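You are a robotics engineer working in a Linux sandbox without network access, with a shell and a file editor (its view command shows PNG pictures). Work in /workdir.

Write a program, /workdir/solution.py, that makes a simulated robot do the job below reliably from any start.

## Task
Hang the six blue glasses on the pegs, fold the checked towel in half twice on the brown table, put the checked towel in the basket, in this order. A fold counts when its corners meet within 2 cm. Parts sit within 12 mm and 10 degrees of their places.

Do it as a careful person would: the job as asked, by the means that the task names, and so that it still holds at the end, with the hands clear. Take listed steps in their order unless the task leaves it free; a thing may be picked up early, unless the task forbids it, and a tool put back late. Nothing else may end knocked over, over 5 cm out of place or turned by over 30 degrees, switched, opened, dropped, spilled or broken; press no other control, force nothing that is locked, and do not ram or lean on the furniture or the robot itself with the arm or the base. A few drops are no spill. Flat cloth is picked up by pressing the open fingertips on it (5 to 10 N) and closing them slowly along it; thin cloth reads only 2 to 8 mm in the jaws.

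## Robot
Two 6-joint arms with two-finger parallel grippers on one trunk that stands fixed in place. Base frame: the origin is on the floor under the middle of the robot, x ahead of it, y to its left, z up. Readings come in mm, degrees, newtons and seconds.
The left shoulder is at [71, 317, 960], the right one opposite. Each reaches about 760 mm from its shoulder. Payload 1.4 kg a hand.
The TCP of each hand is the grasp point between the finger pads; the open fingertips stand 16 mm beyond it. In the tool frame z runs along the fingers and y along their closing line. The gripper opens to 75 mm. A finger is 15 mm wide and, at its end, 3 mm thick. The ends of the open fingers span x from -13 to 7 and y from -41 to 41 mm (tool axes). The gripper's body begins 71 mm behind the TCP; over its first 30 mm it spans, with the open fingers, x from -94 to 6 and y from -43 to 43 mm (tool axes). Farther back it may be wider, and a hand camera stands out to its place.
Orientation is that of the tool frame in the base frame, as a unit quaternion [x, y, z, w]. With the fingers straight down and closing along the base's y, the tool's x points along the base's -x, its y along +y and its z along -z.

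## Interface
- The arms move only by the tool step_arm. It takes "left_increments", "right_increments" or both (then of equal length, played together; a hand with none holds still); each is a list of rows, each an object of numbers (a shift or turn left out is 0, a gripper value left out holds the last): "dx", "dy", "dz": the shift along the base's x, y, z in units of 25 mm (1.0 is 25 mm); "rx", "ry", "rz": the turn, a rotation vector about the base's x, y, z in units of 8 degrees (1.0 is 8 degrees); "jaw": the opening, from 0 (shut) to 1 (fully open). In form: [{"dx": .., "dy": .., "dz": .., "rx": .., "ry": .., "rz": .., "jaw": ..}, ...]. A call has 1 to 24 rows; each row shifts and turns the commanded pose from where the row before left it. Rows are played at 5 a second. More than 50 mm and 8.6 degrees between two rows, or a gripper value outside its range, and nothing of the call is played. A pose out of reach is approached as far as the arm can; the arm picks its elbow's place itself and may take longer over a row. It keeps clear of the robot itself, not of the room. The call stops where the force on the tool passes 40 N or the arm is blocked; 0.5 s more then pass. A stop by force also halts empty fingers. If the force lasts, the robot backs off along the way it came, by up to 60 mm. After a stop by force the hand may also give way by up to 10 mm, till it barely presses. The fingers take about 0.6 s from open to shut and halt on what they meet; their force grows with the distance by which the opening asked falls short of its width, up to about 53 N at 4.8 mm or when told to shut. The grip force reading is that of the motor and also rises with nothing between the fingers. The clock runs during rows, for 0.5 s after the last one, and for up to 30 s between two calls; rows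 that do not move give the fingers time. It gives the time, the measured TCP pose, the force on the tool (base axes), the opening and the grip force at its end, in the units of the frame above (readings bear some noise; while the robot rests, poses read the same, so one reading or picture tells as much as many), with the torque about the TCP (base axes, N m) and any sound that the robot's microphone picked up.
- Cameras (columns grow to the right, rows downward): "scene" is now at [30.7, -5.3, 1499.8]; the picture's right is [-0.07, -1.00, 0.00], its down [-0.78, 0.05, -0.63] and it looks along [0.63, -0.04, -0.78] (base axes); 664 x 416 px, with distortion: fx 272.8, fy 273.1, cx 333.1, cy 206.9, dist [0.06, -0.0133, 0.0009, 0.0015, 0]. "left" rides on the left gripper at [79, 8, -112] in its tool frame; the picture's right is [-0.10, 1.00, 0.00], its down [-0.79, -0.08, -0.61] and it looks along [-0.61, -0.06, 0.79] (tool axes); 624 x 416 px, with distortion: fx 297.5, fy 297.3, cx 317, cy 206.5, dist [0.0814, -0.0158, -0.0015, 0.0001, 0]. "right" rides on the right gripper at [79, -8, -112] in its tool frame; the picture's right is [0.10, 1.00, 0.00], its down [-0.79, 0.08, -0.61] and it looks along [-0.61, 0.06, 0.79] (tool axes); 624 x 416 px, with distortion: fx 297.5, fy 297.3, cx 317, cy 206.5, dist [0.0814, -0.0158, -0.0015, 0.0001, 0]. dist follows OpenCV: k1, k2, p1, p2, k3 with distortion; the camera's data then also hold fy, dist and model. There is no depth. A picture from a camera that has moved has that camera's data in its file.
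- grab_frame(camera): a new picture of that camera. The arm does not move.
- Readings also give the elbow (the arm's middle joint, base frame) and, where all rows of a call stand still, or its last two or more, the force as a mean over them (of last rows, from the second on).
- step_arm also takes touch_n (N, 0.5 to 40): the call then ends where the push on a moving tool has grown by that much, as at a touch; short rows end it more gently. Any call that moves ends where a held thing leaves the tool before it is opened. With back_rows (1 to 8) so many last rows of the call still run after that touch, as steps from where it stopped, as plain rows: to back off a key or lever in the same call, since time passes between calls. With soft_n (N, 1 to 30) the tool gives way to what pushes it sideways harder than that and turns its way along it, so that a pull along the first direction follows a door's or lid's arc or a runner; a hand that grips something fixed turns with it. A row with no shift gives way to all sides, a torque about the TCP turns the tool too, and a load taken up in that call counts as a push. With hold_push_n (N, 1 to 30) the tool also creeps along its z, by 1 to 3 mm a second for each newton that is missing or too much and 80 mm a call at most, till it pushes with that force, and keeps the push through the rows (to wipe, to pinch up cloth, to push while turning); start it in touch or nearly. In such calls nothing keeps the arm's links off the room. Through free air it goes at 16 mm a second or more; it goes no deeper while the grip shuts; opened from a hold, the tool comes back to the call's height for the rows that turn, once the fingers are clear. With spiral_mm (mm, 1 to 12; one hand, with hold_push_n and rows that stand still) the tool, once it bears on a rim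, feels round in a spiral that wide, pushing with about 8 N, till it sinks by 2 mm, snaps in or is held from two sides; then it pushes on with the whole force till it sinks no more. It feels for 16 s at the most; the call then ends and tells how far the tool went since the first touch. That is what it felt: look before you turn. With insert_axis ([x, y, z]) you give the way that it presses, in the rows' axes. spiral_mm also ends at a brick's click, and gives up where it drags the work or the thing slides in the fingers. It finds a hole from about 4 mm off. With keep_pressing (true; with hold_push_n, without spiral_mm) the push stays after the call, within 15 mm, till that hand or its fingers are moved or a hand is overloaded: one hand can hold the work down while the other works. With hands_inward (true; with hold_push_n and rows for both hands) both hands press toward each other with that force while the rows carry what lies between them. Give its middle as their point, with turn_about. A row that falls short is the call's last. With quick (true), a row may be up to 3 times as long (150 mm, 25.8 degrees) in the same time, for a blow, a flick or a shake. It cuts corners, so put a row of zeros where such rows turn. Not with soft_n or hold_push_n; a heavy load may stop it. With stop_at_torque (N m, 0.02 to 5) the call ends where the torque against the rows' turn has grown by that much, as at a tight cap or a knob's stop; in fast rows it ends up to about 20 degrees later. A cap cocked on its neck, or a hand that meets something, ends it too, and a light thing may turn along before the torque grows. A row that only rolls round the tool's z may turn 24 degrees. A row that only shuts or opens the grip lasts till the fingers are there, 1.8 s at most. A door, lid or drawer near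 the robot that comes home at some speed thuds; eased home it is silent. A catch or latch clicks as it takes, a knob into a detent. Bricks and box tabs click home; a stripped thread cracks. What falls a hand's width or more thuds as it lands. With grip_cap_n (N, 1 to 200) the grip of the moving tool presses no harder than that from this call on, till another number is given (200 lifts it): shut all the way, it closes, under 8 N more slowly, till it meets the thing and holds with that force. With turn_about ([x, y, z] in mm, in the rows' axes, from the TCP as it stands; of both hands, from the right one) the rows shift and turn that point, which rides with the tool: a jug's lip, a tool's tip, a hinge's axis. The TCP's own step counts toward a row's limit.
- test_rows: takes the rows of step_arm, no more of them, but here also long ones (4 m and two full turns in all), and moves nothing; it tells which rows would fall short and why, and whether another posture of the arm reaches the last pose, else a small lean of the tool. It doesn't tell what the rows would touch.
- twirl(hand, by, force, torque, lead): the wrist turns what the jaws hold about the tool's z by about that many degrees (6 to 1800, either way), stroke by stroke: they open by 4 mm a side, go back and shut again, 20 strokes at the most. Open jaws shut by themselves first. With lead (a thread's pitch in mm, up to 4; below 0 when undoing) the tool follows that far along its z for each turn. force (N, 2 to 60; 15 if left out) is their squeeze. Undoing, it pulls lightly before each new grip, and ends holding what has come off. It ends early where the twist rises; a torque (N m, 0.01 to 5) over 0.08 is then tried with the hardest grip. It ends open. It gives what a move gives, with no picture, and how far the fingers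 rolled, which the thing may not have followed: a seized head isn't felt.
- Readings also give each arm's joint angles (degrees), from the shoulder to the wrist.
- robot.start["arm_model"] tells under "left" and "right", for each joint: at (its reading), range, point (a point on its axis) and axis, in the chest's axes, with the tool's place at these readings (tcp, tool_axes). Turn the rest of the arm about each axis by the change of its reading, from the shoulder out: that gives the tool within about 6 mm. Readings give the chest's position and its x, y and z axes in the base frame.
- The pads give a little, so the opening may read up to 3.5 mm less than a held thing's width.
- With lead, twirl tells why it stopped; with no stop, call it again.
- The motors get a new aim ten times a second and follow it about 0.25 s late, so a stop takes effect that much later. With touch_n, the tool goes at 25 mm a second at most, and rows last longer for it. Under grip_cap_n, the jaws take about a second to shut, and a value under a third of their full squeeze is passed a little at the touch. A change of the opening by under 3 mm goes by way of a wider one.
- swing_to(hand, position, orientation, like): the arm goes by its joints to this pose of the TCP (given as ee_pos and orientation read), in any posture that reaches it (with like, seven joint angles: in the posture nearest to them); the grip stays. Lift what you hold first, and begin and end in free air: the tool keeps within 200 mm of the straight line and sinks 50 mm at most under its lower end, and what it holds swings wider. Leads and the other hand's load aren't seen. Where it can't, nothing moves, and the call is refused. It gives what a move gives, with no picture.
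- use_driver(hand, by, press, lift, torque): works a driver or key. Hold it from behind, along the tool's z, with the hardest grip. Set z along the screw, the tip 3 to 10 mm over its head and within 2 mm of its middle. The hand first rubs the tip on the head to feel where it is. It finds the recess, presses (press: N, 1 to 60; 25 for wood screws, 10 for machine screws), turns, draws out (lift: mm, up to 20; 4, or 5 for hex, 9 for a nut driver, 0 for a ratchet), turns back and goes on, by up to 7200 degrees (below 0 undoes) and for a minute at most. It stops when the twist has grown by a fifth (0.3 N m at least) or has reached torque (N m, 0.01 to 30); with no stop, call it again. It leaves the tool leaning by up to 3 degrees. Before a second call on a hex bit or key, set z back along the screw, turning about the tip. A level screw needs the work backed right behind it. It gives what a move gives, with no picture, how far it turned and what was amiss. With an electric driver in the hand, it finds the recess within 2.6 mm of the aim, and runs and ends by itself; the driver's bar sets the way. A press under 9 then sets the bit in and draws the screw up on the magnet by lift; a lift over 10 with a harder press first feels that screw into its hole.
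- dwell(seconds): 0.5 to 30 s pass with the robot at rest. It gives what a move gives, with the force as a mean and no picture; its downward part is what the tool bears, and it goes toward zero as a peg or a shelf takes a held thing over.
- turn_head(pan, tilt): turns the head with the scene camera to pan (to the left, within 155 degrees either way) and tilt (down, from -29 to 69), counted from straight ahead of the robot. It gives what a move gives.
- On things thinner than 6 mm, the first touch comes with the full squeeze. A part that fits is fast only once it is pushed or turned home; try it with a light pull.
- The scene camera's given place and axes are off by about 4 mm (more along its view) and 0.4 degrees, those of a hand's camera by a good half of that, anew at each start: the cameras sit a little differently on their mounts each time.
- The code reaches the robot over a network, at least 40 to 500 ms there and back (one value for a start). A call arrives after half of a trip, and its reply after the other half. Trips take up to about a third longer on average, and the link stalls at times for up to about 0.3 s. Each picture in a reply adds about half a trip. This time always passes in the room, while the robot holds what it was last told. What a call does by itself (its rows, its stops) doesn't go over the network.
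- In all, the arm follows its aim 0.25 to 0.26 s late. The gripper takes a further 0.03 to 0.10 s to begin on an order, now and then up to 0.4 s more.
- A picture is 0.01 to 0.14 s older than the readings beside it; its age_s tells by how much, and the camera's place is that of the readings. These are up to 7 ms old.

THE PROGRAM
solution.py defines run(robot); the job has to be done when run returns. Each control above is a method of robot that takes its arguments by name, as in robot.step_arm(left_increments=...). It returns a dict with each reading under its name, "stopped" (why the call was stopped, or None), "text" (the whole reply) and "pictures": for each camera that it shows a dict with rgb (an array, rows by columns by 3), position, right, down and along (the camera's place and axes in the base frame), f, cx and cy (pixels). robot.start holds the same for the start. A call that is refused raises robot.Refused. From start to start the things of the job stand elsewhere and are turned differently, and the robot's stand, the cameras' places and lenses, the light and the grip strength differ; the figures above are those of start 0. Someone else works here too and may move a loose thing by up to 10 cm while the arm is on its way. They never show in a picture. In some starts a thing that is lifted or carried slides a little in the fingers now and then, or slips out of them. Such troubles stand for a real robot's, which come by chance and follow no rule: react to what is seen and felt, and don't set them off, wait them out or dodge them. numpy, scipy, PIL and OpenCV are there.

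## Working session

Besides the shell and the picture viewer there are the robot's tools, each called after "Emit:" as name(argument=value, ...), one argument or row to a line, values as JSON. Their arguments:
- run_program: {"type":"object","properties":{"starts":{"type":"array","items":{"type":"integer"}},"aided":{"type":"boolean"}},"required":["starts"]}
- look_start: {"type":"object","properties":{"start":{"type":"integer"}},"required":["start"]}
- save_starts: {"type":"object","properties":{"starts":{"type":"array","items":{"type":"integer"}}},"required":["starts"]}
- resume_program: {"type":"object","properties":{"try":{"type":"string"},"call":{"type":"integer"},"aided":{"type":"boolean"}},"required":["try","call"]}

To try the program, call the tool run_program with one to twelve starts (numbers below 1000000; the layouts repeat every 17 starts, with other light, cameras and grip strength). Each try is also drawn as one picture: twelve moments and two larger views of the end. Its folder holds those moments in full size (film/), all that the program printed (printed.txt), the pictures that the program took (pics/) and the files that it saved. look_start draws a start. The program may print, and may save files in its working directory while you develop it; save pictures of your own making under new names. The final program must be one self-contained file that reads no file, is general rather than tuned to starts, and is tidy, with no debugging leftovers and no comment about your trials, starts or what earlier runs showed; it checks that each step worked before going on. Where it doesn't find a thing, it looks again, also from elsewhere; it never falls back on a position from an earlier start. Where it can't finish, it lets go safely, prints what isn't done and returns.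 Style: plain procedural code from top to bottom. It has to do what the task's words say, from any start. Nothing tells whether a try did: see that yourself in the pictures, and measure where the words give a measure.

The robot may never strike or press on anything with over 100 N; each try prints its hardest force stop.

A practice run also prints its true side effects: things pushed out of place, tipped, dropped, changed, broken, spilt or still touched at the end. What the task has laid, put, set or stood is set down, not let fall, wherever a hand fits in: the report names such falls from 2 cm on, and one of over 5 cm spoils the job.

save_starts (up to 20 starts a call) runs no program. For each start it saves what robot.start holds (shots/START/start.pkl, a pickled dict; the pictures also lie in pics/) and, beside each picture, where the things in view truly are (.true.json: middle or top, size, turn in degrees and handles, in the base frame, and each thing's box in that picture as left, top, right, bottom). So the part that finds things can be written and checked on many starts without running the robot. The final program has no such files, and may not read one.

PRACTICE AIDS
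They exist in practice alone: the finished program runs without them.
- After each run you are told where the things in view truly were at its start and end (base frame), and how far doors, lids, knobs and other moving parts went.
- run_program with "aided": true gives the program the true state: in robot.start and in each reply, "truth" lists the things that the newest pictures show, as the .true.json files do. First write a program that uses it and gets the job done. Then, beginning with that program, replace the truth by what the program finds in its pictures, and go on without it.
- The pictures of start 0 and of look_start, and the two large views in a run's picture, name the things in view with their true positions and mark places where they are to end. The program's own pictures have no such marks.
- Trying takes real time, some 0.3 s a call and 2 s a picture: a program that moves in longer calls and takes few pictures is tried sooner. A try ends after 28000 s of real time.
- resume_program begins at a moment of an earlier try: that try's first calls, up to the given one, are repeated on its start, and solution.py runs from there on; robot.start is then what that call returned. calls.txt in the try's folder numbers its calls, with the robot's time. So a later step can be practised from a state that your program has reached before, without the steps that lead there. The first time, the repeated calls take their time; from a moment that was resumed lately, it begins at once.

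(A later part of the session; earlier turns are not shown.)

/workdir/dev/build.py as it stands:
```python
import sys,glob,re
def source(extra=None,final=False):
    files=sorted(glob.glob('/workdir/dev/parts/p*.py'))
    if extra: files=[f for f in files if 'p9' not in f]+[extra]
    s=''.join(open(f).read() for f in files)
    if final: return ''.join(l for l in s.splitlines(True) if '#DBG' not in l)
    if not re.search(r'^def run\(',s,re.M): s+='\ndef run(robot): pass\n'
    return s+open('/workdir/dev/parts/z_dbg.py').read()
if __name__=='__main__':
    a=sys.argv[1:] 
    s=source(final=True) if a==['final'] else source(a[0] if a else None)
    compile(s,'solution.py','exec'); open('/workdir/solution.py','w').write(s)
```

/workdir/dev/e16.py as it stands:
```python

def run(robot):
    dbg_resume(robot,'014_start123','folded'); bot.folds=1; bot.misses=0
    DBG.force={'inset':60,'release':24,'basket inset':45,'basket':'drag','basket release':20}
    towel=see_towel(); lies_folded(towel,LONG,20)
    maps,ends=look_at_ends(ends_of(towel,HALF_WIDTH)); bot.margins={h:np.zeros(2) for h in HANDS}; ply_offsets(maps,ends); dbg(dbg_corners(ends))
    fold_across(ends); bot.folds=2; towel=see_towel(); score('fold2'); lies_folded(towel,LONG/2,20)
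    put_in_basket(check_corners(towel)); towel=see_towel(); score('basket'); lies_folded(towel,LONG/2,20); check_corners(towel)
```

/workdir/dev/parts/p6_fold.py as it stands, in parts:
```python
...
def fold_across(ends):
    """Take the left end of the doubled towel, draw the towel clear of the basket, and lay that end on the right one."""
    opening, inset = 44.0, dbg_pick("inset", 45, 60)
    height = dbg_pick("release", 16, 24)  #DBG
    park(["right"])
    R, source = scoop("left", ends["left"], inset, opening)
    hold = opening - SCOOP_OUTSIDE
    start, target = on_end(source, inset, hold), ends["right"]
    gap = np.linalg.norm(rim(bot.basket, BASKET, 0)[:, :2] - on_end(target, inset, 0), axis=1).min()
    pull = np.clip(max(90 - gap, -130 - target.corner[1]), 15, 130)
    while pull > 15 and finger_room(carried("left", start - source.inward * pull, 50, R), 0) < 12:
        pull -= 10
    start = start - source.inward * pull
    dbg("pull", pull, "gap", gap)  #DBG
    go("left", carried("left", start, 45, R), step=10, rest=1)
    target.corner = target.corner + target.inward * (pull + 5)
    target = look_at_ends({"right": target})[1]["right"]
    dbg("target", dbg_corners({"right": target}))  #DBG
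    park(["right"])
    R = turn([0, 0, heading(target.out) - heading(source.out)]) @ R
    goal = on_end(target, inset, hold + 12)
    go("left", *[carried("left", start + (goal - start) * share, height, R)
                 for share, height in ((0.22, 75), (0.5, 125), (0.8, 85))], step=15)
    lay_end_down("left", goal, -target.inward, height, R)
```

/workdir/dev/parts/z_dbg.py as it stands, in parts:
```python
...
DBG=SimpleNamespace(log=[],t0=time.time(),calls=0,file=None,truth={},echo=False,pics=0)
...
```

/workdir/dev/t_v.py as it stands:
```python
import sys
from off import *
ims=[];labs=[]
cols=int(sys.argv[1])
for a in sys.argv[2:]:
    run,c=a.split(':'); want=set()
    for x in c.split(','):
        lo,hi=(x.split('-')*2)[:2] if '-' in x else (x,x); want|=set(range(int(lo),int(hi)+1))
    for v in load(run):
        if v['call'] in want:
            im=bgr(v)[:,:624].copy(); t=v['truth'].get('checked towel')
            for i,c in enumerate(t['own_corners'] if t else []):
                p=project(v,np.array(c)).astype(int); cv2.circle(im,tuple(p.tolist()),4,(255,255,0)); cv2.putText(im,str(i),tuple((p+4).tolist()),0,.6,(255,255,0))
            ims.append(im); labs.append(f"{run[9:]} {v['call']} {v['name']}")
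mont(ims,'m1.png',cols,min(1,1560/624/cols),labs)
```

```bash
cd /workdir/dev; python3 - <<'EOF'
p='parts/p6_fold.py'; s=open(p).read()
s=s.replace('''    start = start - source.inward * pull
''','''    pull = DBG.force.get("pull", pull)  #DBG
    start = start - source.inward * pull
''')
open(p,'w').write(s)
s=open('e16.py').read().replace("DBG.force={","DBG.force={'pull':50,"); open('e16.py','w').write(s)
EOF
python3 build.py e16.py
```

```text
(no output)
```

Emit:
resume_program(
  try="014_start123",
  call=161,
  aided=true,
)

```text
start 123: the program ran to its end; ended at 462 s after 51 calls; force stops 0; side effects: none; picture: runs/024_start123/film.png
truly, at the start (base frame, mm): blue glass middle [458.0, 374.0, 801.0], turned -97.0 degrees; blue glass middle [447.0, 286.0, 801.0], turned -97.0 degrees; blue glass middle [437.0, 199.0, 801.0], turned -97.0 degrees; blue glass middle [368.0, 384.0, 801.0], turned -97.0 degrees; blue glass middle [358.0, 297.0, 801.0], turned -97.0 degrees; blue glass middle [347.0, 210.0, 801.0], turned -97.0 degrees; checked towel middle [471.0, -32.0, 774.0], its own corners [[460.0, -11.0, 751.0], [474.0, -127.0, 763.0], [480.0, -36.0, 813.0], [459.0, 106.0, 751.0]], 21% lying open; towel basket top [440.0, -409.0, 754.0], turned -89.0 degrees; draining tray middle [403.0, 292.0, 755.0], turned -97.0 degrees
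truly, at the end (base frame, mm): blue glass middle [458.0, 374.0, 801.0], turned -97.0 degrees; blue glass middle [447.0, 286.0, 801.0], turned -97.0 degrees; blue glass middle [437.0, 199.0, 801.0], turned -97.0 degrees; blue glass middle [368.0, 384.0, 801.0], turned -97.0 degrees; blue glass middle [358.0, 297.0, 801.0], turned -97.0 degrees; blue glass middle [347.0, 210.0, 801.0], turned -97.0 degrees; checked towel middle [434.0, -380.0, 761.0], its own corners [[339.0, -333.0, 755.0], [405.0, -492.0, 755.0], [388.0, -491.0, 758.0], [401.0, -489.0, 763.0]], 29% lying open; brown table top [646.0, -293.0, 750.0], turned -90.0 degrees; towel basket top [441.0, -409.0, 754.0], turned -89.0 degrees; basket middle [441.0, -409.0, 775.0], turned -89.0 degrees; tumbler middle [610.0, -675.0, 796.0], turned -90.0 degrees; draining tray middle [403.0, 292.0, 755.0], turned -97.0 degrees; microfibre cloth middle [727.0, -521.0, 767.0], its own corners [[619.0, -488.0, 756.0], [726.0, -523.0, 753.0], [776.0, -563.0, 753.0], [729.0, -525.0, 791.0]], 31% lying open; tumbler middle [622.0, -768.0, 796.0], turned -90.0 degrees; glass stand middle [600.0, 310.0, 787.0], turned -90.0 degrees
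```

```bash
cd /workdir/dev; grep -v "^   \[.*t=" ../runs/024*/log.txt | grep -vE "^(tray|basket|site)" | cut -c1-220
```

```text
   [162] look scene [[399, 140, 751], [399, -235, 757], [387, -239, 763], [400, 135, 758]] 0.5 765.0
folded? 379.88 148.98 0.89
   [164] look left [[399, 140, 751], [399, -235, 757], [387, -239, 763], [400, 135, 758]] 0.5 765.0
   [165] look right [[399, 140, 751], [399, -235, 757], [387, -239, 763], [400, 135, 758]] 0.5 765.0
ply left top 14.02 wider -4.33 insets [-11.5 -17.3] ear 1.14 stray 0.64
ply right top 12.25 wider -2.84 insets [-13.3   0.7] ear 2.36 stray 0.45
{'left': [[15, -4], [17, 1]], 'right': [[28, 4], [16, 0]]}
VARIANT inset 60
VARIANT release 24
   [168] look left [[399, 140, 751], [399, -235, 757], [387, -239, 763], [400, 135, 758]] 0.5 765.0
scoop left az -6.51 tilt 0.0 {'left': [[15, -4], [17, 1]]}
PINCH {'left': 9.4}
pull 50 gap 38.42
   [176] look right [[376, 160, 751], [400, -213, 754], [376, -197, 751], [408, 174, 773]] 0.49 801.0
target {'right': [[40, 1], [16, 17]]}
   [181] look left [[347, -46, 753], [401, -213, 754], [376, -197, 751], [395, -153, 779]] 0.3 795.0
   [183] look left [[347, -46, 752], [401, -213, 753], [376, -197, 751], [390, -191, 761]] 0.31 792.0
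   [187] look scene [[347, -46, 752], [400, -213, 753], [376, -197, 751], [388, -192, 756]] 0.31 792.0
SCORE fold2 t 412.9 xy 175 xyz 175 rel [[-31, 116, 2], [22, -51, 3], [-2, -35, 1], [10, -30, 6]] open 0.31 top 792.0
folded? 229.5 163.5 0.79
   [189] look right [[347, -46, 752], [400, -213, 753], [376, -197, 751], [388, -192, 756]] 0.31 792.0
PAD width 135.35 margins [31.7 26.4] ear 11.27 stray 2.2 {'right': [[41, -1], [17, 14], [29, 19]]}
VARIANT basket inset 45
VARIANT basket drag
   [191] look right [[347, -46, 752], [400, -213, 753], [376, -197, 751], [388, -192, 756]] 0.31 792.0
scoop right az -2.45 tilt 0.0 {'right': [[41, -3], [17, 12], [29, 17]]}
PINCH {'right': 3.1}
   [198] look scene [[341, -72, 751], [410, -200, 812], [382, -195, 831], [392, -194, 833]] 0.27 833.0
   [200] look right [[340, -277, 799], [419, -408, 814], [392, -409, 833], [402, -406, 835]] 0.24 837.0
VARIANT basket release 20
   [204] look right [[339, -333, 755], [422, -461, 785], [395, -462, 804], [405, -459, 805]] 0.26 806.0
   [206] look right [[339, -333, 755], [416, -468, 786], [394, -464, 796], [403, -450, 796]] 0.27 796.0
   [210] look scene [[339, -333, 755], [405, -492, 755], [388, -491, 758], [401, -489, 763]] 0.29 792.0
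SCORE basket t 457.1 xy 172 xyz 172 rel [[-44, 118, 5], [22, -41, 5], [5, -40, 8], [18, -38, 13]] open 0.29 top 792.0
folded? 192.31 168.35 0.79
   [212] look right [[339, -333, 755], [405, -492, 755], [388, -491, 758], [401, -489, 763]] 0.29 792.0
PAD width 133.13 margins [30.9 16.6] ear 3.25 stray 0.94 {'right': [[35, -3], [18, 0], [31, 0]]}
END real 307.66
```

```bash
cd /workdir/dev; python3 t_v.py 3 024_start123:164,165,168,176,181,183,189,200,204,206,212 >/dev/null; sed -n '/\[168\]/,/\[176\]/p' ../runs/024*/log.txt | cut -c1-250
```

```text
   [168] look left [[399, 140, 751], [399, -235, 757], [387, -239, 763], [400, 135, 758]] 0.5 765.0
scoop left az -6.51 tilt 0.0 {'left': [[15, -4], [17, 1]]}
   [169] t=371.3 real=20   l:[434.5 120.5 765.4] off[-1.2 -1.1 -0.6] rot[-0.1 -0.1 -0.6] held[-0.4  1.2  0.5 -0.5 -0.7 -0.4] F[0.5, -0.2, 1.3] w44.1/0.0
   [170] t=372.9 real=22   l:[434.1 120.7 751.8] off[-1.5 -0.8  1.8] rot[-0.1 -0.1 -0.7] held[-0.4  1.5  0.5 -0.8 -0.7 -0.3] F[-0.2, 0.5, 2.3] w44.1/0.1
   [171] t=374.4 real=29   l:[435.1 121.5 750.1] off[-0.6 -0.1  0.1] rot[-0.1 -0.2 -0.6] held[-0.3  4.1  1.8 -3.1  0.4 -0.4] F[0.6, -1.7, 13.5] w44.1/0.0
   [172] t=377.2 real=44   l:[433.8 108.8 750.2] off[0.6 9.1 0.2] rot[0.9 0.4 0.2] held[ 1.   3.9  0.4 -2.3 -0.1  1.4] F[-2.6, 3.5, 10.5] w9.4/50.3
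   [173] t=379.6 real=59   l:[429.6 101.1 769.4] off[-3.6  1.4 -4.6] rot[0.3 0.7 0.3] held[ 0.2 -1.4 -1.6  1.2 -0.6  0.6] F[-0.3, 0.1, -0.9] w9.4/50.2
PINCH {'left': 9.4}
pull 50 gap 38.42
   [174] t=381.9 real=73   l:[434.  149.1 790.7] off[-5.  -0.3 -4.3] rot[-0.1  1.  -0.5] held[-0.4 -1.3  0.3  1.1  1.2 -0.5] F[4.3, -2.3, -0.3] w9.4/49.8
   [175] t=385.2 real=86   r:[ 405.5 -174.8  902.7] off[-3.1  1.1 -2.3] rot[0.3 0.2 0.5] held[ 0.1  1.4 -2.2  1.7 -0.4 -0.5] F[-4.6, -1.3, -1.8] w74.9/0.0
   [176] look right [[376, 160, 751], [400, -213, 754], [376, -197, 751], [408, 174, 773]] 0.49 801.0
```

View /workdir/dev/m1.png

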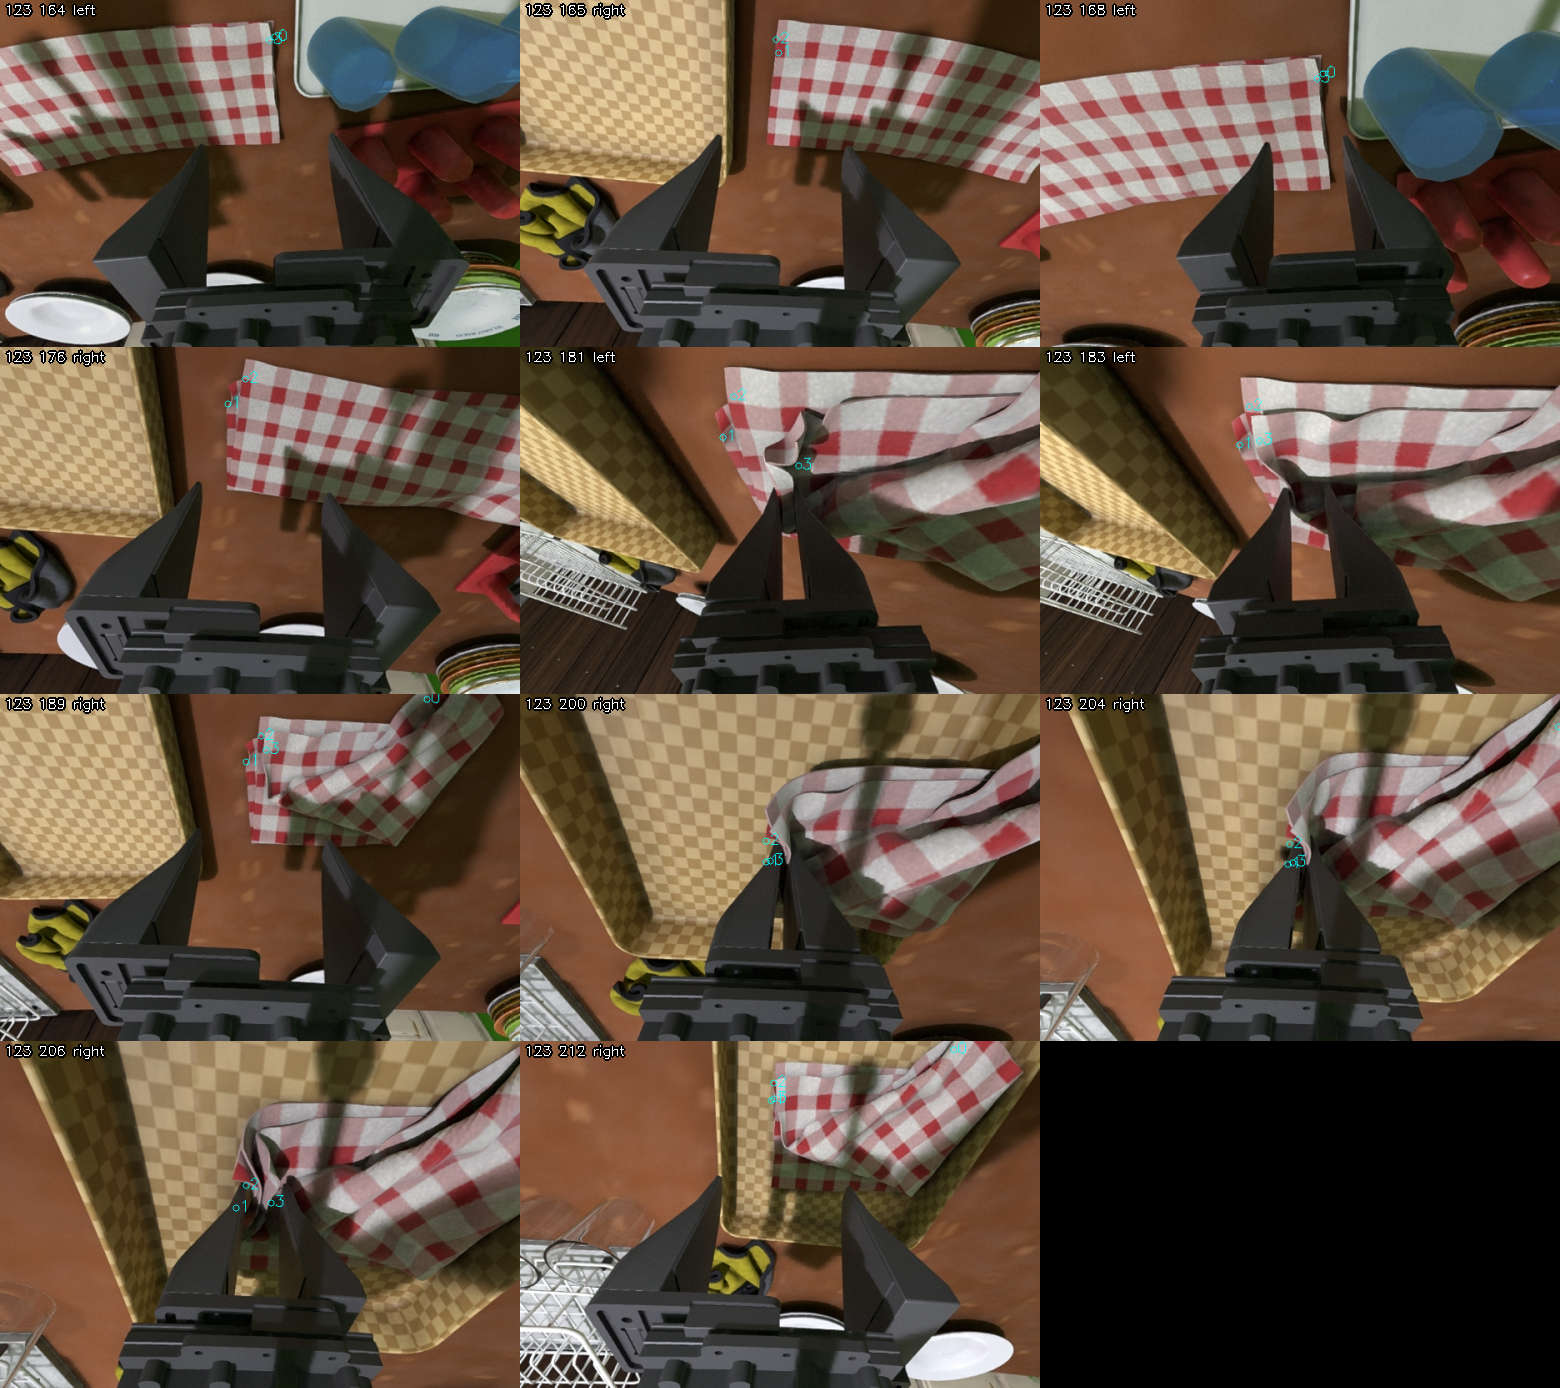

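```bash
cd /workdir/runs; for r in 019 020 021 022 023 024; do echo "== $r"; grep -E -B3 "PINCH" ${r}_start123/log.txt | grep -vE "look|^--" | sed -E 's/real=[0-9]+//; s/held\[[^]]*\]//' | cut -c1-170; grep -E "VARIANT|roll" ${r}_start123/log.txt | tr '\n' ';' | cut -c1-400; echo; done; cat ../dev/e14.py
```

```text
== 019
   [169] t=371.7    l:[438.2 104.5 751.1] off[1.7 4.7 1.1] rot[0.1 0.1 0.2]  F[-3.8, 3.7, 7.8] w8.2/36.4
   [170] t=374.1    l:[433.9 100.7 767.5] off[-2.6  0.9 -6.5] rot[0.1 1.  0.1]  F[-0.6, 0.8, -1.1] w7.8/35.4
PINCH {'left': 7.8}

== 020
   [167] t=368.2    l:[436.7 120.3 751. ] off[-0.5 -2.4  1. ] rot[-0.6 -0.1 -1.2]  F[-1.8, 0.5, 8.8] w44.5/0.1
   [168] t=371.1    l:[437.3 105.1 751.1] off[0.7 4.4 1.1] rot[-0.2  0.5  0.1]  F[-3.7, 2.8, 7.6] w8.6/39.4
   [169] t=373.4    l:[432.6 101.  766.4] off[-4.   0.3 -7.6] rot[0.1 1.1 0.1]  F[0.1, -0.3, -2.1] w8.6/38.4
PINCH {'left': 8.6}
   [187] t=415.7    r:[424.5 -63.2 750.5] off[-0.1 14.9  0.5] rot[ 2.6 -0.5  0.4]  F[2.4, 4.3, 6.6] w2.7/50.7
   [188] t=418.0    r:[418.8 -74.2 768.5] off[-5.8  3.9 -5.5] rot[0.9 1.3 0.5]  F[0.2, -0.2, -1.5] w2.7/49.7
PINCH {'right': 2.7}

== 021
TRIAL opening 44 roll 2 press 7 read roll 2.38 0.98 z 750.7 before [-1.  5. -7.] w 3.1 -> [4. 6. 0.] z0 845.0;

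== 022
TRIAL opening 44 roll 2 press 16 read roll 1.97 0.74 z 749.1 before [-1.  5. -7.] w 3.1 -> [ 18.  -8. -16.] z0 828.0;TRIAL opening 44 roll 4 press 16 read roll 3.81 1.9 z 749.51 before [ 5.  5. -4.] w 2.7 -> [ 8.  8. 12.] z0 862.0;TRIAL opening 44 roll 0 press 16 read roll -0.38 -1.04 z 749.72 before [ 4.  5. -5.] w 2.7 -> [9. 7. 3.] z0 854.0;TRIAL opening 44 roll 4 press 7 read roll 4.36 2.64 z 7

== 023
   [167] t=368.0    l:[426.7 124.9 750. ] off[ 0.2 -0.4  0. ] rot[-0.2  0.1 -0.7]  F[0.6, -0.5, 12.7] w44.5/0.1
   [168] t=370.8    l:[428.9 111.7 750.4] off[3.1 8.4 0.4] rot[0.7 0.1 0.7]  F[-3.1, 3.9, 9.6] w4.3/16.1
   [169] t=373.1    l:[423.2 103.3 767.2] off[-2.7  0.  -6.8] rot[0.1 0.8 0. ]  F[-0.8, -0.4, -1.7] w3.1/10.6
PINCH {'left': 3.1}
   [186] t=411.2    r:[436.9 -78.2 746.3] off[-0.4  2.1 -3.7] rot[-0.2 -0.7 -0.2]  F[0.0, 0.7, 10.5] w50.3/0.2
   [187] t=414.0    r:[436.7 -97.  748.5] off[-0.3  8.3 -1.5] rot[ 0.5 -0.7  0.7]  F[2.2, 4.1, 9.9] w5.9/22.0
   [188] t=416.3    r:[ 434.8 -105.4  767.9] off[-2.2 -0.1 -6.1] rot[-0.4  0.5  0.9]  F[1.3, -0.1, -2.4] w3.9/50.1
PINCH {'right': 3.9}

== 024
   [171] t=374.4    l:[435.1 121.5 750.1] off[-0.6 -0.1  0.1] rot[-0.1 -0.2 -0.6]  F[0.6, -1.7, 13.5] w44.1/0.0
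   [172] t=377.2    l:[433.8 108.8 750.2] off[0.6 9.1 0.2] rot[0.9 0.4 0.2]  F[-2.6, 3.5, 10.5] w9.4/50.3
   [173] t=379.6    l:[429.6 101.1 769.4] off[-3.6  1.4 -4.6] rot[0.3 0.7 0.3]  F[-0.3, 0.1, -0.9] w9.4/50.2
PINCH {'left': 9.4}
   [194] t=427.3    r:[ 398.  -191.   747.3] off[-0.3  0.2 -2.7] rot[ 0.6 -0.6  0.5]  F[1.2, 1.2, 13.8] w51.9/0.1
   [195] t=430.1    r:[ 399.2 -175.8  748.6] off[ -0.3 -10.6  -1.4] rot[-1.7  0.1 -0.1]  F[-2.4, -4.1, 9.6] w4.7/8.0
   [196] t=432.4    r:[ 395.6 -165.3  770.9] off[-3.9 -0.  -3.1] rot[-0.3  0.5 -0.2]  F[-0.4, -0.9, -1.4] w3.1/49.8
PINCH {'right': 3.1}
VARIANT inset 60;VARIANT release 24;VARIANT basket inset 45;VARIANT basket drag;VARIANT basket release 20;

def trial(h,E,outward,R,opening,roll,press):
    pose=finger_pose(E-outward*(opening/2-9),TABLE,R)
    seen=hover_over({h:pose},opening,200)[h]
    c0=true_corners()
    try: p=edge_line(seen,E,outward,30,35)[0]; E=E+outward*((p-E)@outward)
    except Miss: dbg('no edge')
    R1=turn(np.cross(UP,at(outward,0))*roll)@R
    pose=finger_pose(E-outward*(opening/2-9),TABLE,R1)
    bear_down({h:pose},press); Rn=where(h)[1]; r0=-np.degrees(np.arcsin(Rn[2,1]*np.sign(Rn[:2,1]@outward))); z0=where(h)[0][2]
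    slide_jaws({h:-outward*opening/2},0,press); Rn=where(h)[1]; r1=-np.degrees(np.arcsin(Rn[2,1]*np.sign(Rn[:2,1]@outward)))
    p=bot.arm[h].aim[0]
    follow({h:[raised(bot.arm[h].aim,by) for by in (0,0,3,8,16,24)]})
    go(h,(p+at(-outward*60,85),R),step=18,rest=1); look(h); c=true_corners(); w=width(h)
    dbg('TRIAL opening',opening,'roll',roll,'press',press,'read roll',r0,r1,'z',z0,'before',(c0[0]-c0[3]),'w',w,'->',c[0]-c[3],'z0',c[0,2])
    go(h,(p+at(-outward*3,22),R),(p+at(-outward*3,8),R),step=18,rest=1)
    slide_jaws({h:outward*26},52,0,rows=5)
    return E
def run(robot):
    dbg_resume(robot,'014_start123','folded'); bot.spy=False
    C=strip_corners(see_towel()); (a,b),(c,d)=C[1],C[-1]; outward=unit(a+b-c-d); E=a+(b-a)*.42; R=tool(heading(outward)-90,0)
    for t in [(44,2,16),(44,4,16),(44,0,16),(44,4,7),(44,-2,16),(44,0,7)]:
        E=trial('left',E,outward,R,*t)
```

```bash
cd /workdir/dev; wc -l parts/*; cat build.py; cat parts/p1_arm.py
```

```text
  346 parts/p1_arm.py
  304 parts/p2_cam.py
  322 parts/p3_glass.py
  220 parts/p4_towel_see.py
  422 parts/p5_towel_hold.py
  186 parts/p6_fold.py
   38 parts/p7_basket.py
   80 parts/z_dbg.py
 1918 total
import sys,glob,re
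def source(extra=None,final=False):
    files=sorted(glob.glob('/workdir/dev/parts/p*.py'))
    if extra: files=[f for f in files if 'p9' not in f]+[extra]
    s=''.join(open(f).read() for f in files)
    if final: return ''.join(l for l in s.splitlines(True) if '#DBG' not in l)
    if not re.search(r'^def run\(',s,re.M): s+='\ndef run(robot): pass\n'
    return s+open('/workdir/dev/parts/z_dbg.py').read()
if __name__=='__main__':
    a=sys.argv[1:] 
    s=source(final=True) if a==['final'] else source(a[0] if a else None)
    compile(s,'solution.py','exec'); open('/workdir/solution.py','w').write(s)
"""Hang six glasses on their pegs, spread and fold the towel twice, lay it in the basket.

Lengths are in mm and angles in degrees, in the robot's base frame.
A pose is a pair (place of the fingertips, rotation matrix of the tool).
"""
import itertools
from types import SimpleNamespace

import cv2
import numpy as np
from scipy import ndimage as ndi
from scipy.optimize import minimize
from scipy.spatial.transform import Rotation

HANDS = ("left", "right")
SIDES = {"left": 1, "right": -1}
TABLE = 750.0
UP = np.array([0.0, 0.0, 1.0])
TIP = np.array([5.0, 0.0, 16.0])                            # fingertips in the tool frame
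CAMERA = np.array([80.0, 0.0, -135.0])                      # a hand's camera, from the fingertips
TRUNK = (192.0, 892.0)                                      # x and z within which a camera meets the trunk
FULL_JAW = 75.0
POSTURE = np.array([0.0, 30.0, 88.0, 38.0, 90.0, 0.0])      # usual joint angles at work
ELBOW_BEND = 31.0                                           # a straighter arm reads false forces
FRICTION = np.array([0.22, 1.0, 1.0, 0.98, 0.76, 0.85])     # how far each joint trails its aim
DROOP = np.array([0.0, -0.1, 0.2, 0.15, 0.1, 0.05])         # where it rests without friction
STIFFNESS = np.array([80.0, 80.0, 80.0, 10.0, 10.0, 10.0])  # N m per radian

bot = SimpleNamespace()


class Trouble(Exception):
    """A step cannot be finished."""


class Miss(Exception):
    """One attempt at a step went wrong; another may work."""


# ---------------------------------------------------------------- geometry

def unit(v):
    return np.asarray(v, float) / (np.linalg.norm(v) + 1e-12)


def dist(a, b):
    return float(np.linalg.norm(np.asarray(a, float) - b))


def at(xy, z):
    return np.array([xy[0], xy[1], z], float)


def heading(v):
    return float(np.degrees(np.arctan2(v[1], v[0])))


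def toward(angle):
    return np.array([np.cos(np.radians(angle)), np.sin(np.radians(angle))])


def wrap(angle, period=360.0):
    return (angle + period / 2) % period - period / 2


def turn(vector):
    """Rotation matrix of a rotation vector given in degrees."""
    return cv2.Rodrigues(np.radians(np.asarray(vector, float)))[0]


def turn_between(a, b):
    """Rotation vector, in degrees, that takes the axes a to the axes b."""
    return np.degrees(Rotation.from_matrix(b @ a.T).as_rotvec())


def tool(azimuth, tilt, roll=0.0):
    """Fingers that lean from straight down by tilt, toward azimuth."""
    return turn([0, 0, azimuth]) @ turn([0, 180 - tilt, 0]) @ turn([0, 0, roll])


# ---------------------------------------------------------------- kinematics

def read_arm_model(start, hand):
    model = start["arm_model"][hand]
    chest, axes = np.array(start["chest position"]), np.array(start["chest axes"]).T
    used = [i for i, (low, high) in enumerate(model["range"]) if high > low]
    tool_axes = Rotation.from_matrix(axes @ np.array(model["tool_axes"]).T).as_matrix()
    return SimpleNamespace(
        used=used, zero=np.array(model["at"])[used], range=np.array(model["range"])[used].T,
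        points=np.array(model["point"])[used] @ axes.T + chest,
        axes=np.array([unit(axes @ model["axis"][i]) for i in used]),
        tip=axes @ model["tcp"] + chest + tool_axes @ TIP, tool=tool_axes,
        side=np.zeros(6),       # which way each joint last turned, from -1 to 1
        errors=np.zeros(24))    # offset, gain and play of the joints, error of the camera's mount


def chain(hand, q):
    """Pose at the joint angles q, and a point and the axis of each joint."""
    arm = bot.arm[hand]
    R, shift, points, axes = np.eye(3), np.zeros(3), [], []
    for point, axis, angle in zip(arm.points, arm.axes, q - arm.zero):
        points.append(R @ point + shift)
        axes.append(R @ axis)
        step = turn(axis * angle)
        shift, R = shift + R @ (point - step @ point), R @ step
    return R @ arm.tip + shift, R @ arm.tool, np.array(points), np.array(axes)


def forward(hand, q):
    """Pose at the joint angles q, and the joints' Jacobian (per radian)."""
    tip, R, points, axes = chain(hand, q)
    return tip, R, np.c_[np.cross(axes, tip - points), axes].T


def arm_balls(hand, q):
    """Centres and radii of balls that cover an arm, its gripper's body and its camera."""
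    tip, R, points, _ = chain(hand, q)
    spine = [*points[1:5], tip - 135 * R[:, 2]]
    balls = [(a + (b - a) * s, 52) for a, b in zip(spine, spine[1:]) for s in np.linspace(0, 1, 6)]
    balls += [(tip + R @ offset, radius) for offset, radius in (
        ((-40, 25, -105), 42), ((-40, -25, -105), 42), ((-5, 0, -50), 28),
        ((40, 0, -150), 22), (CAMERA, 26))]
    return np.array([np.r_[centre, radius] for centre, radius in balls])


def true_joints(q, side, errors):
    """The angles at which the joints truly stand when they read q."""
    return q + errors[:6] + errors[6:12] * (q - POSTURE) / 50 - errors[12:18] * side


def read_joints(angles, side, errors):
    """What the joints read when they truly stand at these angles."""
    return POSTURE + (angles - true_joints(POSTURE, side, errors)) / (1 + errors[6:12] / 50)


def bearing(hand, p):
    return heading(np.asarray(p)[:2] - bot.arm[hand].points[0, :2])


def inverse(hand, pose, q=None, margin=3.0):
    """True joint angles for a pose, and by how much they fall short of it."""
    arm = bot.arm[hand]
    if q is None:
        q = np.r_[bearing(hand, pose[0]) * arm.axes[0, 2], POSTURE[1:]]
    low, high = true_joints(arm.range + [[margin], [-margin]], 0, arm.errors)
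    low[2] = ELBOW_BEND + 1.5 * margin
    weight = np.array([1, 1, 1, 150, 150, 150.0])
    for _ in range(40):
        p, R, J = forward(hand, q)
        miss = weight * np.r_[pose[0] - p, np.radians(turn_between(R, pose[1]))]
        if np.linalg.norm(miss) < 0.1:
            break
        J = J * weight[:, None]
        step = np.degrees(np.linalg.solve(J.T @ J + 50 * np.eye(6), J.T @ miss))
        stuck = ((q <= low) & (step < 0)) | ((q >= high) & (step > 0))
        if stuck.any():
            J[:, stuck] = 0
            step = np.degrees(np.linalg.solve(J.T @ J + 50 * np.eye(6), J.T @ miss))
        if np.abs(step).max() < 0.005:
            break
        q = np.clip(q + step * min(1.0, 20 / np.abs(step).max()), low, high)
    return q, float(np.linalg.norm(miss))


def reaches(hand, pose, margin=6.0):
    camera = pose[0] + pose[1] @ CAMERA
    if dist(camera[:2], bot.arm[hand].points[0, :2]) < 104 or (camera[0] < TRUNK[0] and camera[2] < TRUNK[1]):
        return False
    return inverse(hand, pose, margin=margin)[1] < 1


def leaned(hand, p, R):
    """The pose at p with the axes R, leaned outward or inward no more than the arm needs."""
    across = np.cross(at(toward(bearing(hand, p)), 0), UP)
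    poses = [(np.asarray(p, float), turn(across * lean) @ R) for lean in
             [*range(0, 80, 5), -8, -16, -24, -32]]
    return next((pose for pose in poses if reaches(hand, pose)), poses[9])


def clearance(poses):
    """The gap between the two arms at these poses."""
    a, b = (arm_balls(hand, inverse(hand, poses[hand])[0]) for hand in HANDS)
    return (np.linalg.norm(a[:, None, :3] - b[:, :3], axis=2) - a[:, 3:] - b[:, 3]).min()


def joints(hand):
    return np.array(bot.now[hand + "_joint angles"], float)[bot.arm[hand].used]


def angles(hand):
    return true_joints(joints(hand), bot.arm[hand].side, bot.arm[hand].errors)


def where(hand):
    """The true pose of a hand."""
    return forward(hand, angles(hand))[:2]


def width(hand):
    return bot.now[hand + "_width"]


# ---------------------------------------------------------------- motion

def connect(robot):
    bot.robot, bot.now = robot, robot.start
    bot.arm = {hand: read_arm_model(robot.start, hand) for hand in HANDS}
    bot.head_error = np.zeros(6)
    bot.balance = {}
    for hand in HANDS:
        restart_aim(hand, joints(hand), False)


def restart_aim(hand, sent, unsure):
    """Take the place where a hand stands as its aim; sent is what its motors were last told."""
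    arm = bot.arm[hand]
    arm.sent, arm.unsure, arm.goal = sent, unsure, angles(hand)
    arm.aim, arm.push = where(hand), np.zeros(3)


def send(targets, jaws=None, **options):
    """Play joint targets, one a row, as the shifts and turns that step_arm takes."""
    count = max(len(qs) for qs in targets.values())
    for first in range(0, count, 24):
        rows = {}
        for hand, qs in targets.items():
            arm = bot.arm[hand]
            poses = [forward(hand, q)[:2] for q in [arm.sent] + qs[first:first + 24]]
            arm.sent = qs[first:first + 24][-1]
            rows[hand + "_increments"] = []
            for i, ((p0, R0), (p1, R1)) in enumerate(zip(poses, poses[1:])):
                change = np.r_[(p1 - R1 @ TIP - p0 + R0 @ TIP) / 25, turn_between(R0, R1) / 8]
                row = dict(zip(("dx", "dy", "dz", "rx", "ry", "rz"), change.tolist()))
                if jaws and hand in jaws:
                    row["jaw"] = float(np.broadcast_to(jaws[hand], count)[first + i]) / FULL_JAW
                rows[hand + "_increments"].append(row)
        bot.now = bot.robot.step_arm(**rows, **options)
        dbg_call(targets)  #DBG
        if bot.now["stopped"] or "out of reach" in bot.now["text"]:
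            for hand in targets:
                restart_aim(hand, joints(hand), True)
            raise Miss(bot.now["stopped"] or "an arm fell short of its pose")


def spring(hand, q, force):
    """How far the aim of the soft joints must lie beyond q to press with this force."""
    return np.degrees(forward(hand, q)[2][:3].T @ force / 1000 / STIFFNESS)


def fit_rows(targets, jaws):
    """Put rows between those that shift or turn more than a row may."""
    count = len(next(iter(targets.values())))
    parts = np.ones(count, int)
    for hand, qs in targets.items():
        poses = [forward(hand, q)[:2] for q in [bot.arm[hand].sent] + qs]
        for i, ((p0, R0), (p1, R1)) in enumerate(zip(poses, poses[1:])):
            size = max(dist(p0, p1) / 45, np.linalg.norm(turn_between(R0, R1)) / 8.2)
            parts[i] = max(parts[i], int(size) + 1)
    for hand, qs in targets.items():
        before = [bot.arm[hand].sent] + qs
        targets[hand] = [a + (b - a) * (k + 1) / n
                         for a, b, n in zip(before, qs, parts) for k in range(n)]
    return targets, {hand: np.repeat(np.broadcast_to(jaw, count), parts)
                     for hand, jaw in (jaws or {}).items()}


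def follow(paths, jaws=None, push=None, **options):
    """Lead the hands along lists of poses, with the joints' friction made up for."""
    targets = {}
    for hand, path in paths.items():
        arm = bot.arm[hand]
        force = np.zeros(3) if push is None else np.asarray(push[hand], float)
        targets[hand] = []
        for i, pose in enumerate(path):
            q, short = inverse(hand, pose, arm.goal)
            if short > 5: dbg("SHORT", hand, pose[0], short, q)  #DBG
            arm.side = np.clip(arm.side + (q - arm.goal) / 0.3, -1, 1)
            share = min(1.0, (i + 1) / min(3, len(path)))
            sent = (read_joints(q, arm.side, arm.errors) + FRICTION * arm.side - DROOP
                    + spring(hand, q, arm.push + (force - arm.push) * share))
            targets[hand].append(np.clip(sent, arm.range[0] + 2.5, arm.range[1] - 2.5))
            arm.goal = q
        arm.aim, arm.push = path[-1], force
    send(*fit_rows(targets, jaws), **options)


def blend(a, b, share):
    return a[0] + (b[0] - a[0]) * share, turn(turn_between(a[1], b[1]) * share) @ a[1]


def travel(routes, step=35.0, jaws=None, rest=0, **options):
    """Move the hands together in straight legs through poses; step is the mm a row."""
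    paths = {hand: [] for hand in routes}
    for leg in range(len(next(iter(routes.values())))):
        ends = {hand: (paths[hand][-1] if leg else bot.arm[hand].aim, route[leg])
                for hand, route in routes.items()}
        count = int(max(max(dist(a[0], b[0]) / step,
                            np.linalg.norm(turn_between(a[1], b[1])) / 6.5)
                        for a, b in ends.values())) + 1
        for hand, (a, b) in ends.items():
            paths[hand] += [blend(a, b, (i + 1) / count) for i in range(count)]
    follow({hand: path + path[-1:] * rest for hand, path in paths.items()}, jaws, **options)


def go(hand, *route, jaw=None, **options):
    travel({hand: route}, jaws=None if jaw is None else {hand: jaw}, **options)


def raised(pose, by):
    return pose[0] + UP * by, pose[1]


def settle(hands, within=2.5, tries=2):
    """Nudge the joints that keep the hands off their aim."""
    for _ in range(tries):
        targets = {}
        for hand in hands:
            arm = bot.arm[hand]
            p, R, J = forward(hand, angles(hand))
            if dist(p, arm.aim[0]) < within and np.linalg.norm(turn_between(R, arm.aim[1])) < within:
                continue
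            miss, held = arm.goal - angles(hand), arm.sent + DROOP - joints(hand)
            onward = miss * arm.side > 0.5 * np.abs(miss)
            effect = np.radians(np.abs(miss)) * np.maximum(np.linalg.norm(J[:3], axis=0), 80)
            off = effect > np.where(onward, 0.8, 1.4)
            arm.side = np.where(off, np.sign(miss), arm.side)
            lead = np.where(onward, held, 0.8 * FRICTION * arm.side)
            sent = read_joints(arm.goal, arm.side, arm.errors) + lead - DROOP
            targets[hand] = [np.where(off, sent, arm.sent)] * 3
        if not targets:
            return
        send(*fit_rows(targets, None))


def set_jaws(jaws, rows=3):
    """Move the fingers evenly to these openings while the arms keep their aim and push."""
    steps = {hand: np.r_[np.clip(np.linspace(width(hand), jaw, rows + 1)[1:], 0, FULL_JAW), jaw]
             for hand, jaw in jaws.items()}
    # Rows that stand quite still would each wait for the fingers, so the wrist rolls a little.
    rolls = [np.r_[0, 0, 0, 0, 0, 0.3 * ((rows - row) % 2 if row < rows else 0)] for row in range(1, rows + 2)]
    send({hand: [bot.arm[hand].sent + roll for roll in rolls] for hand in jaws}, steps)


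def lag(hand):
    """How far a hand stands from its aim."""
    return where(hand)[0] - bot.arm[hand].aim[0]
```

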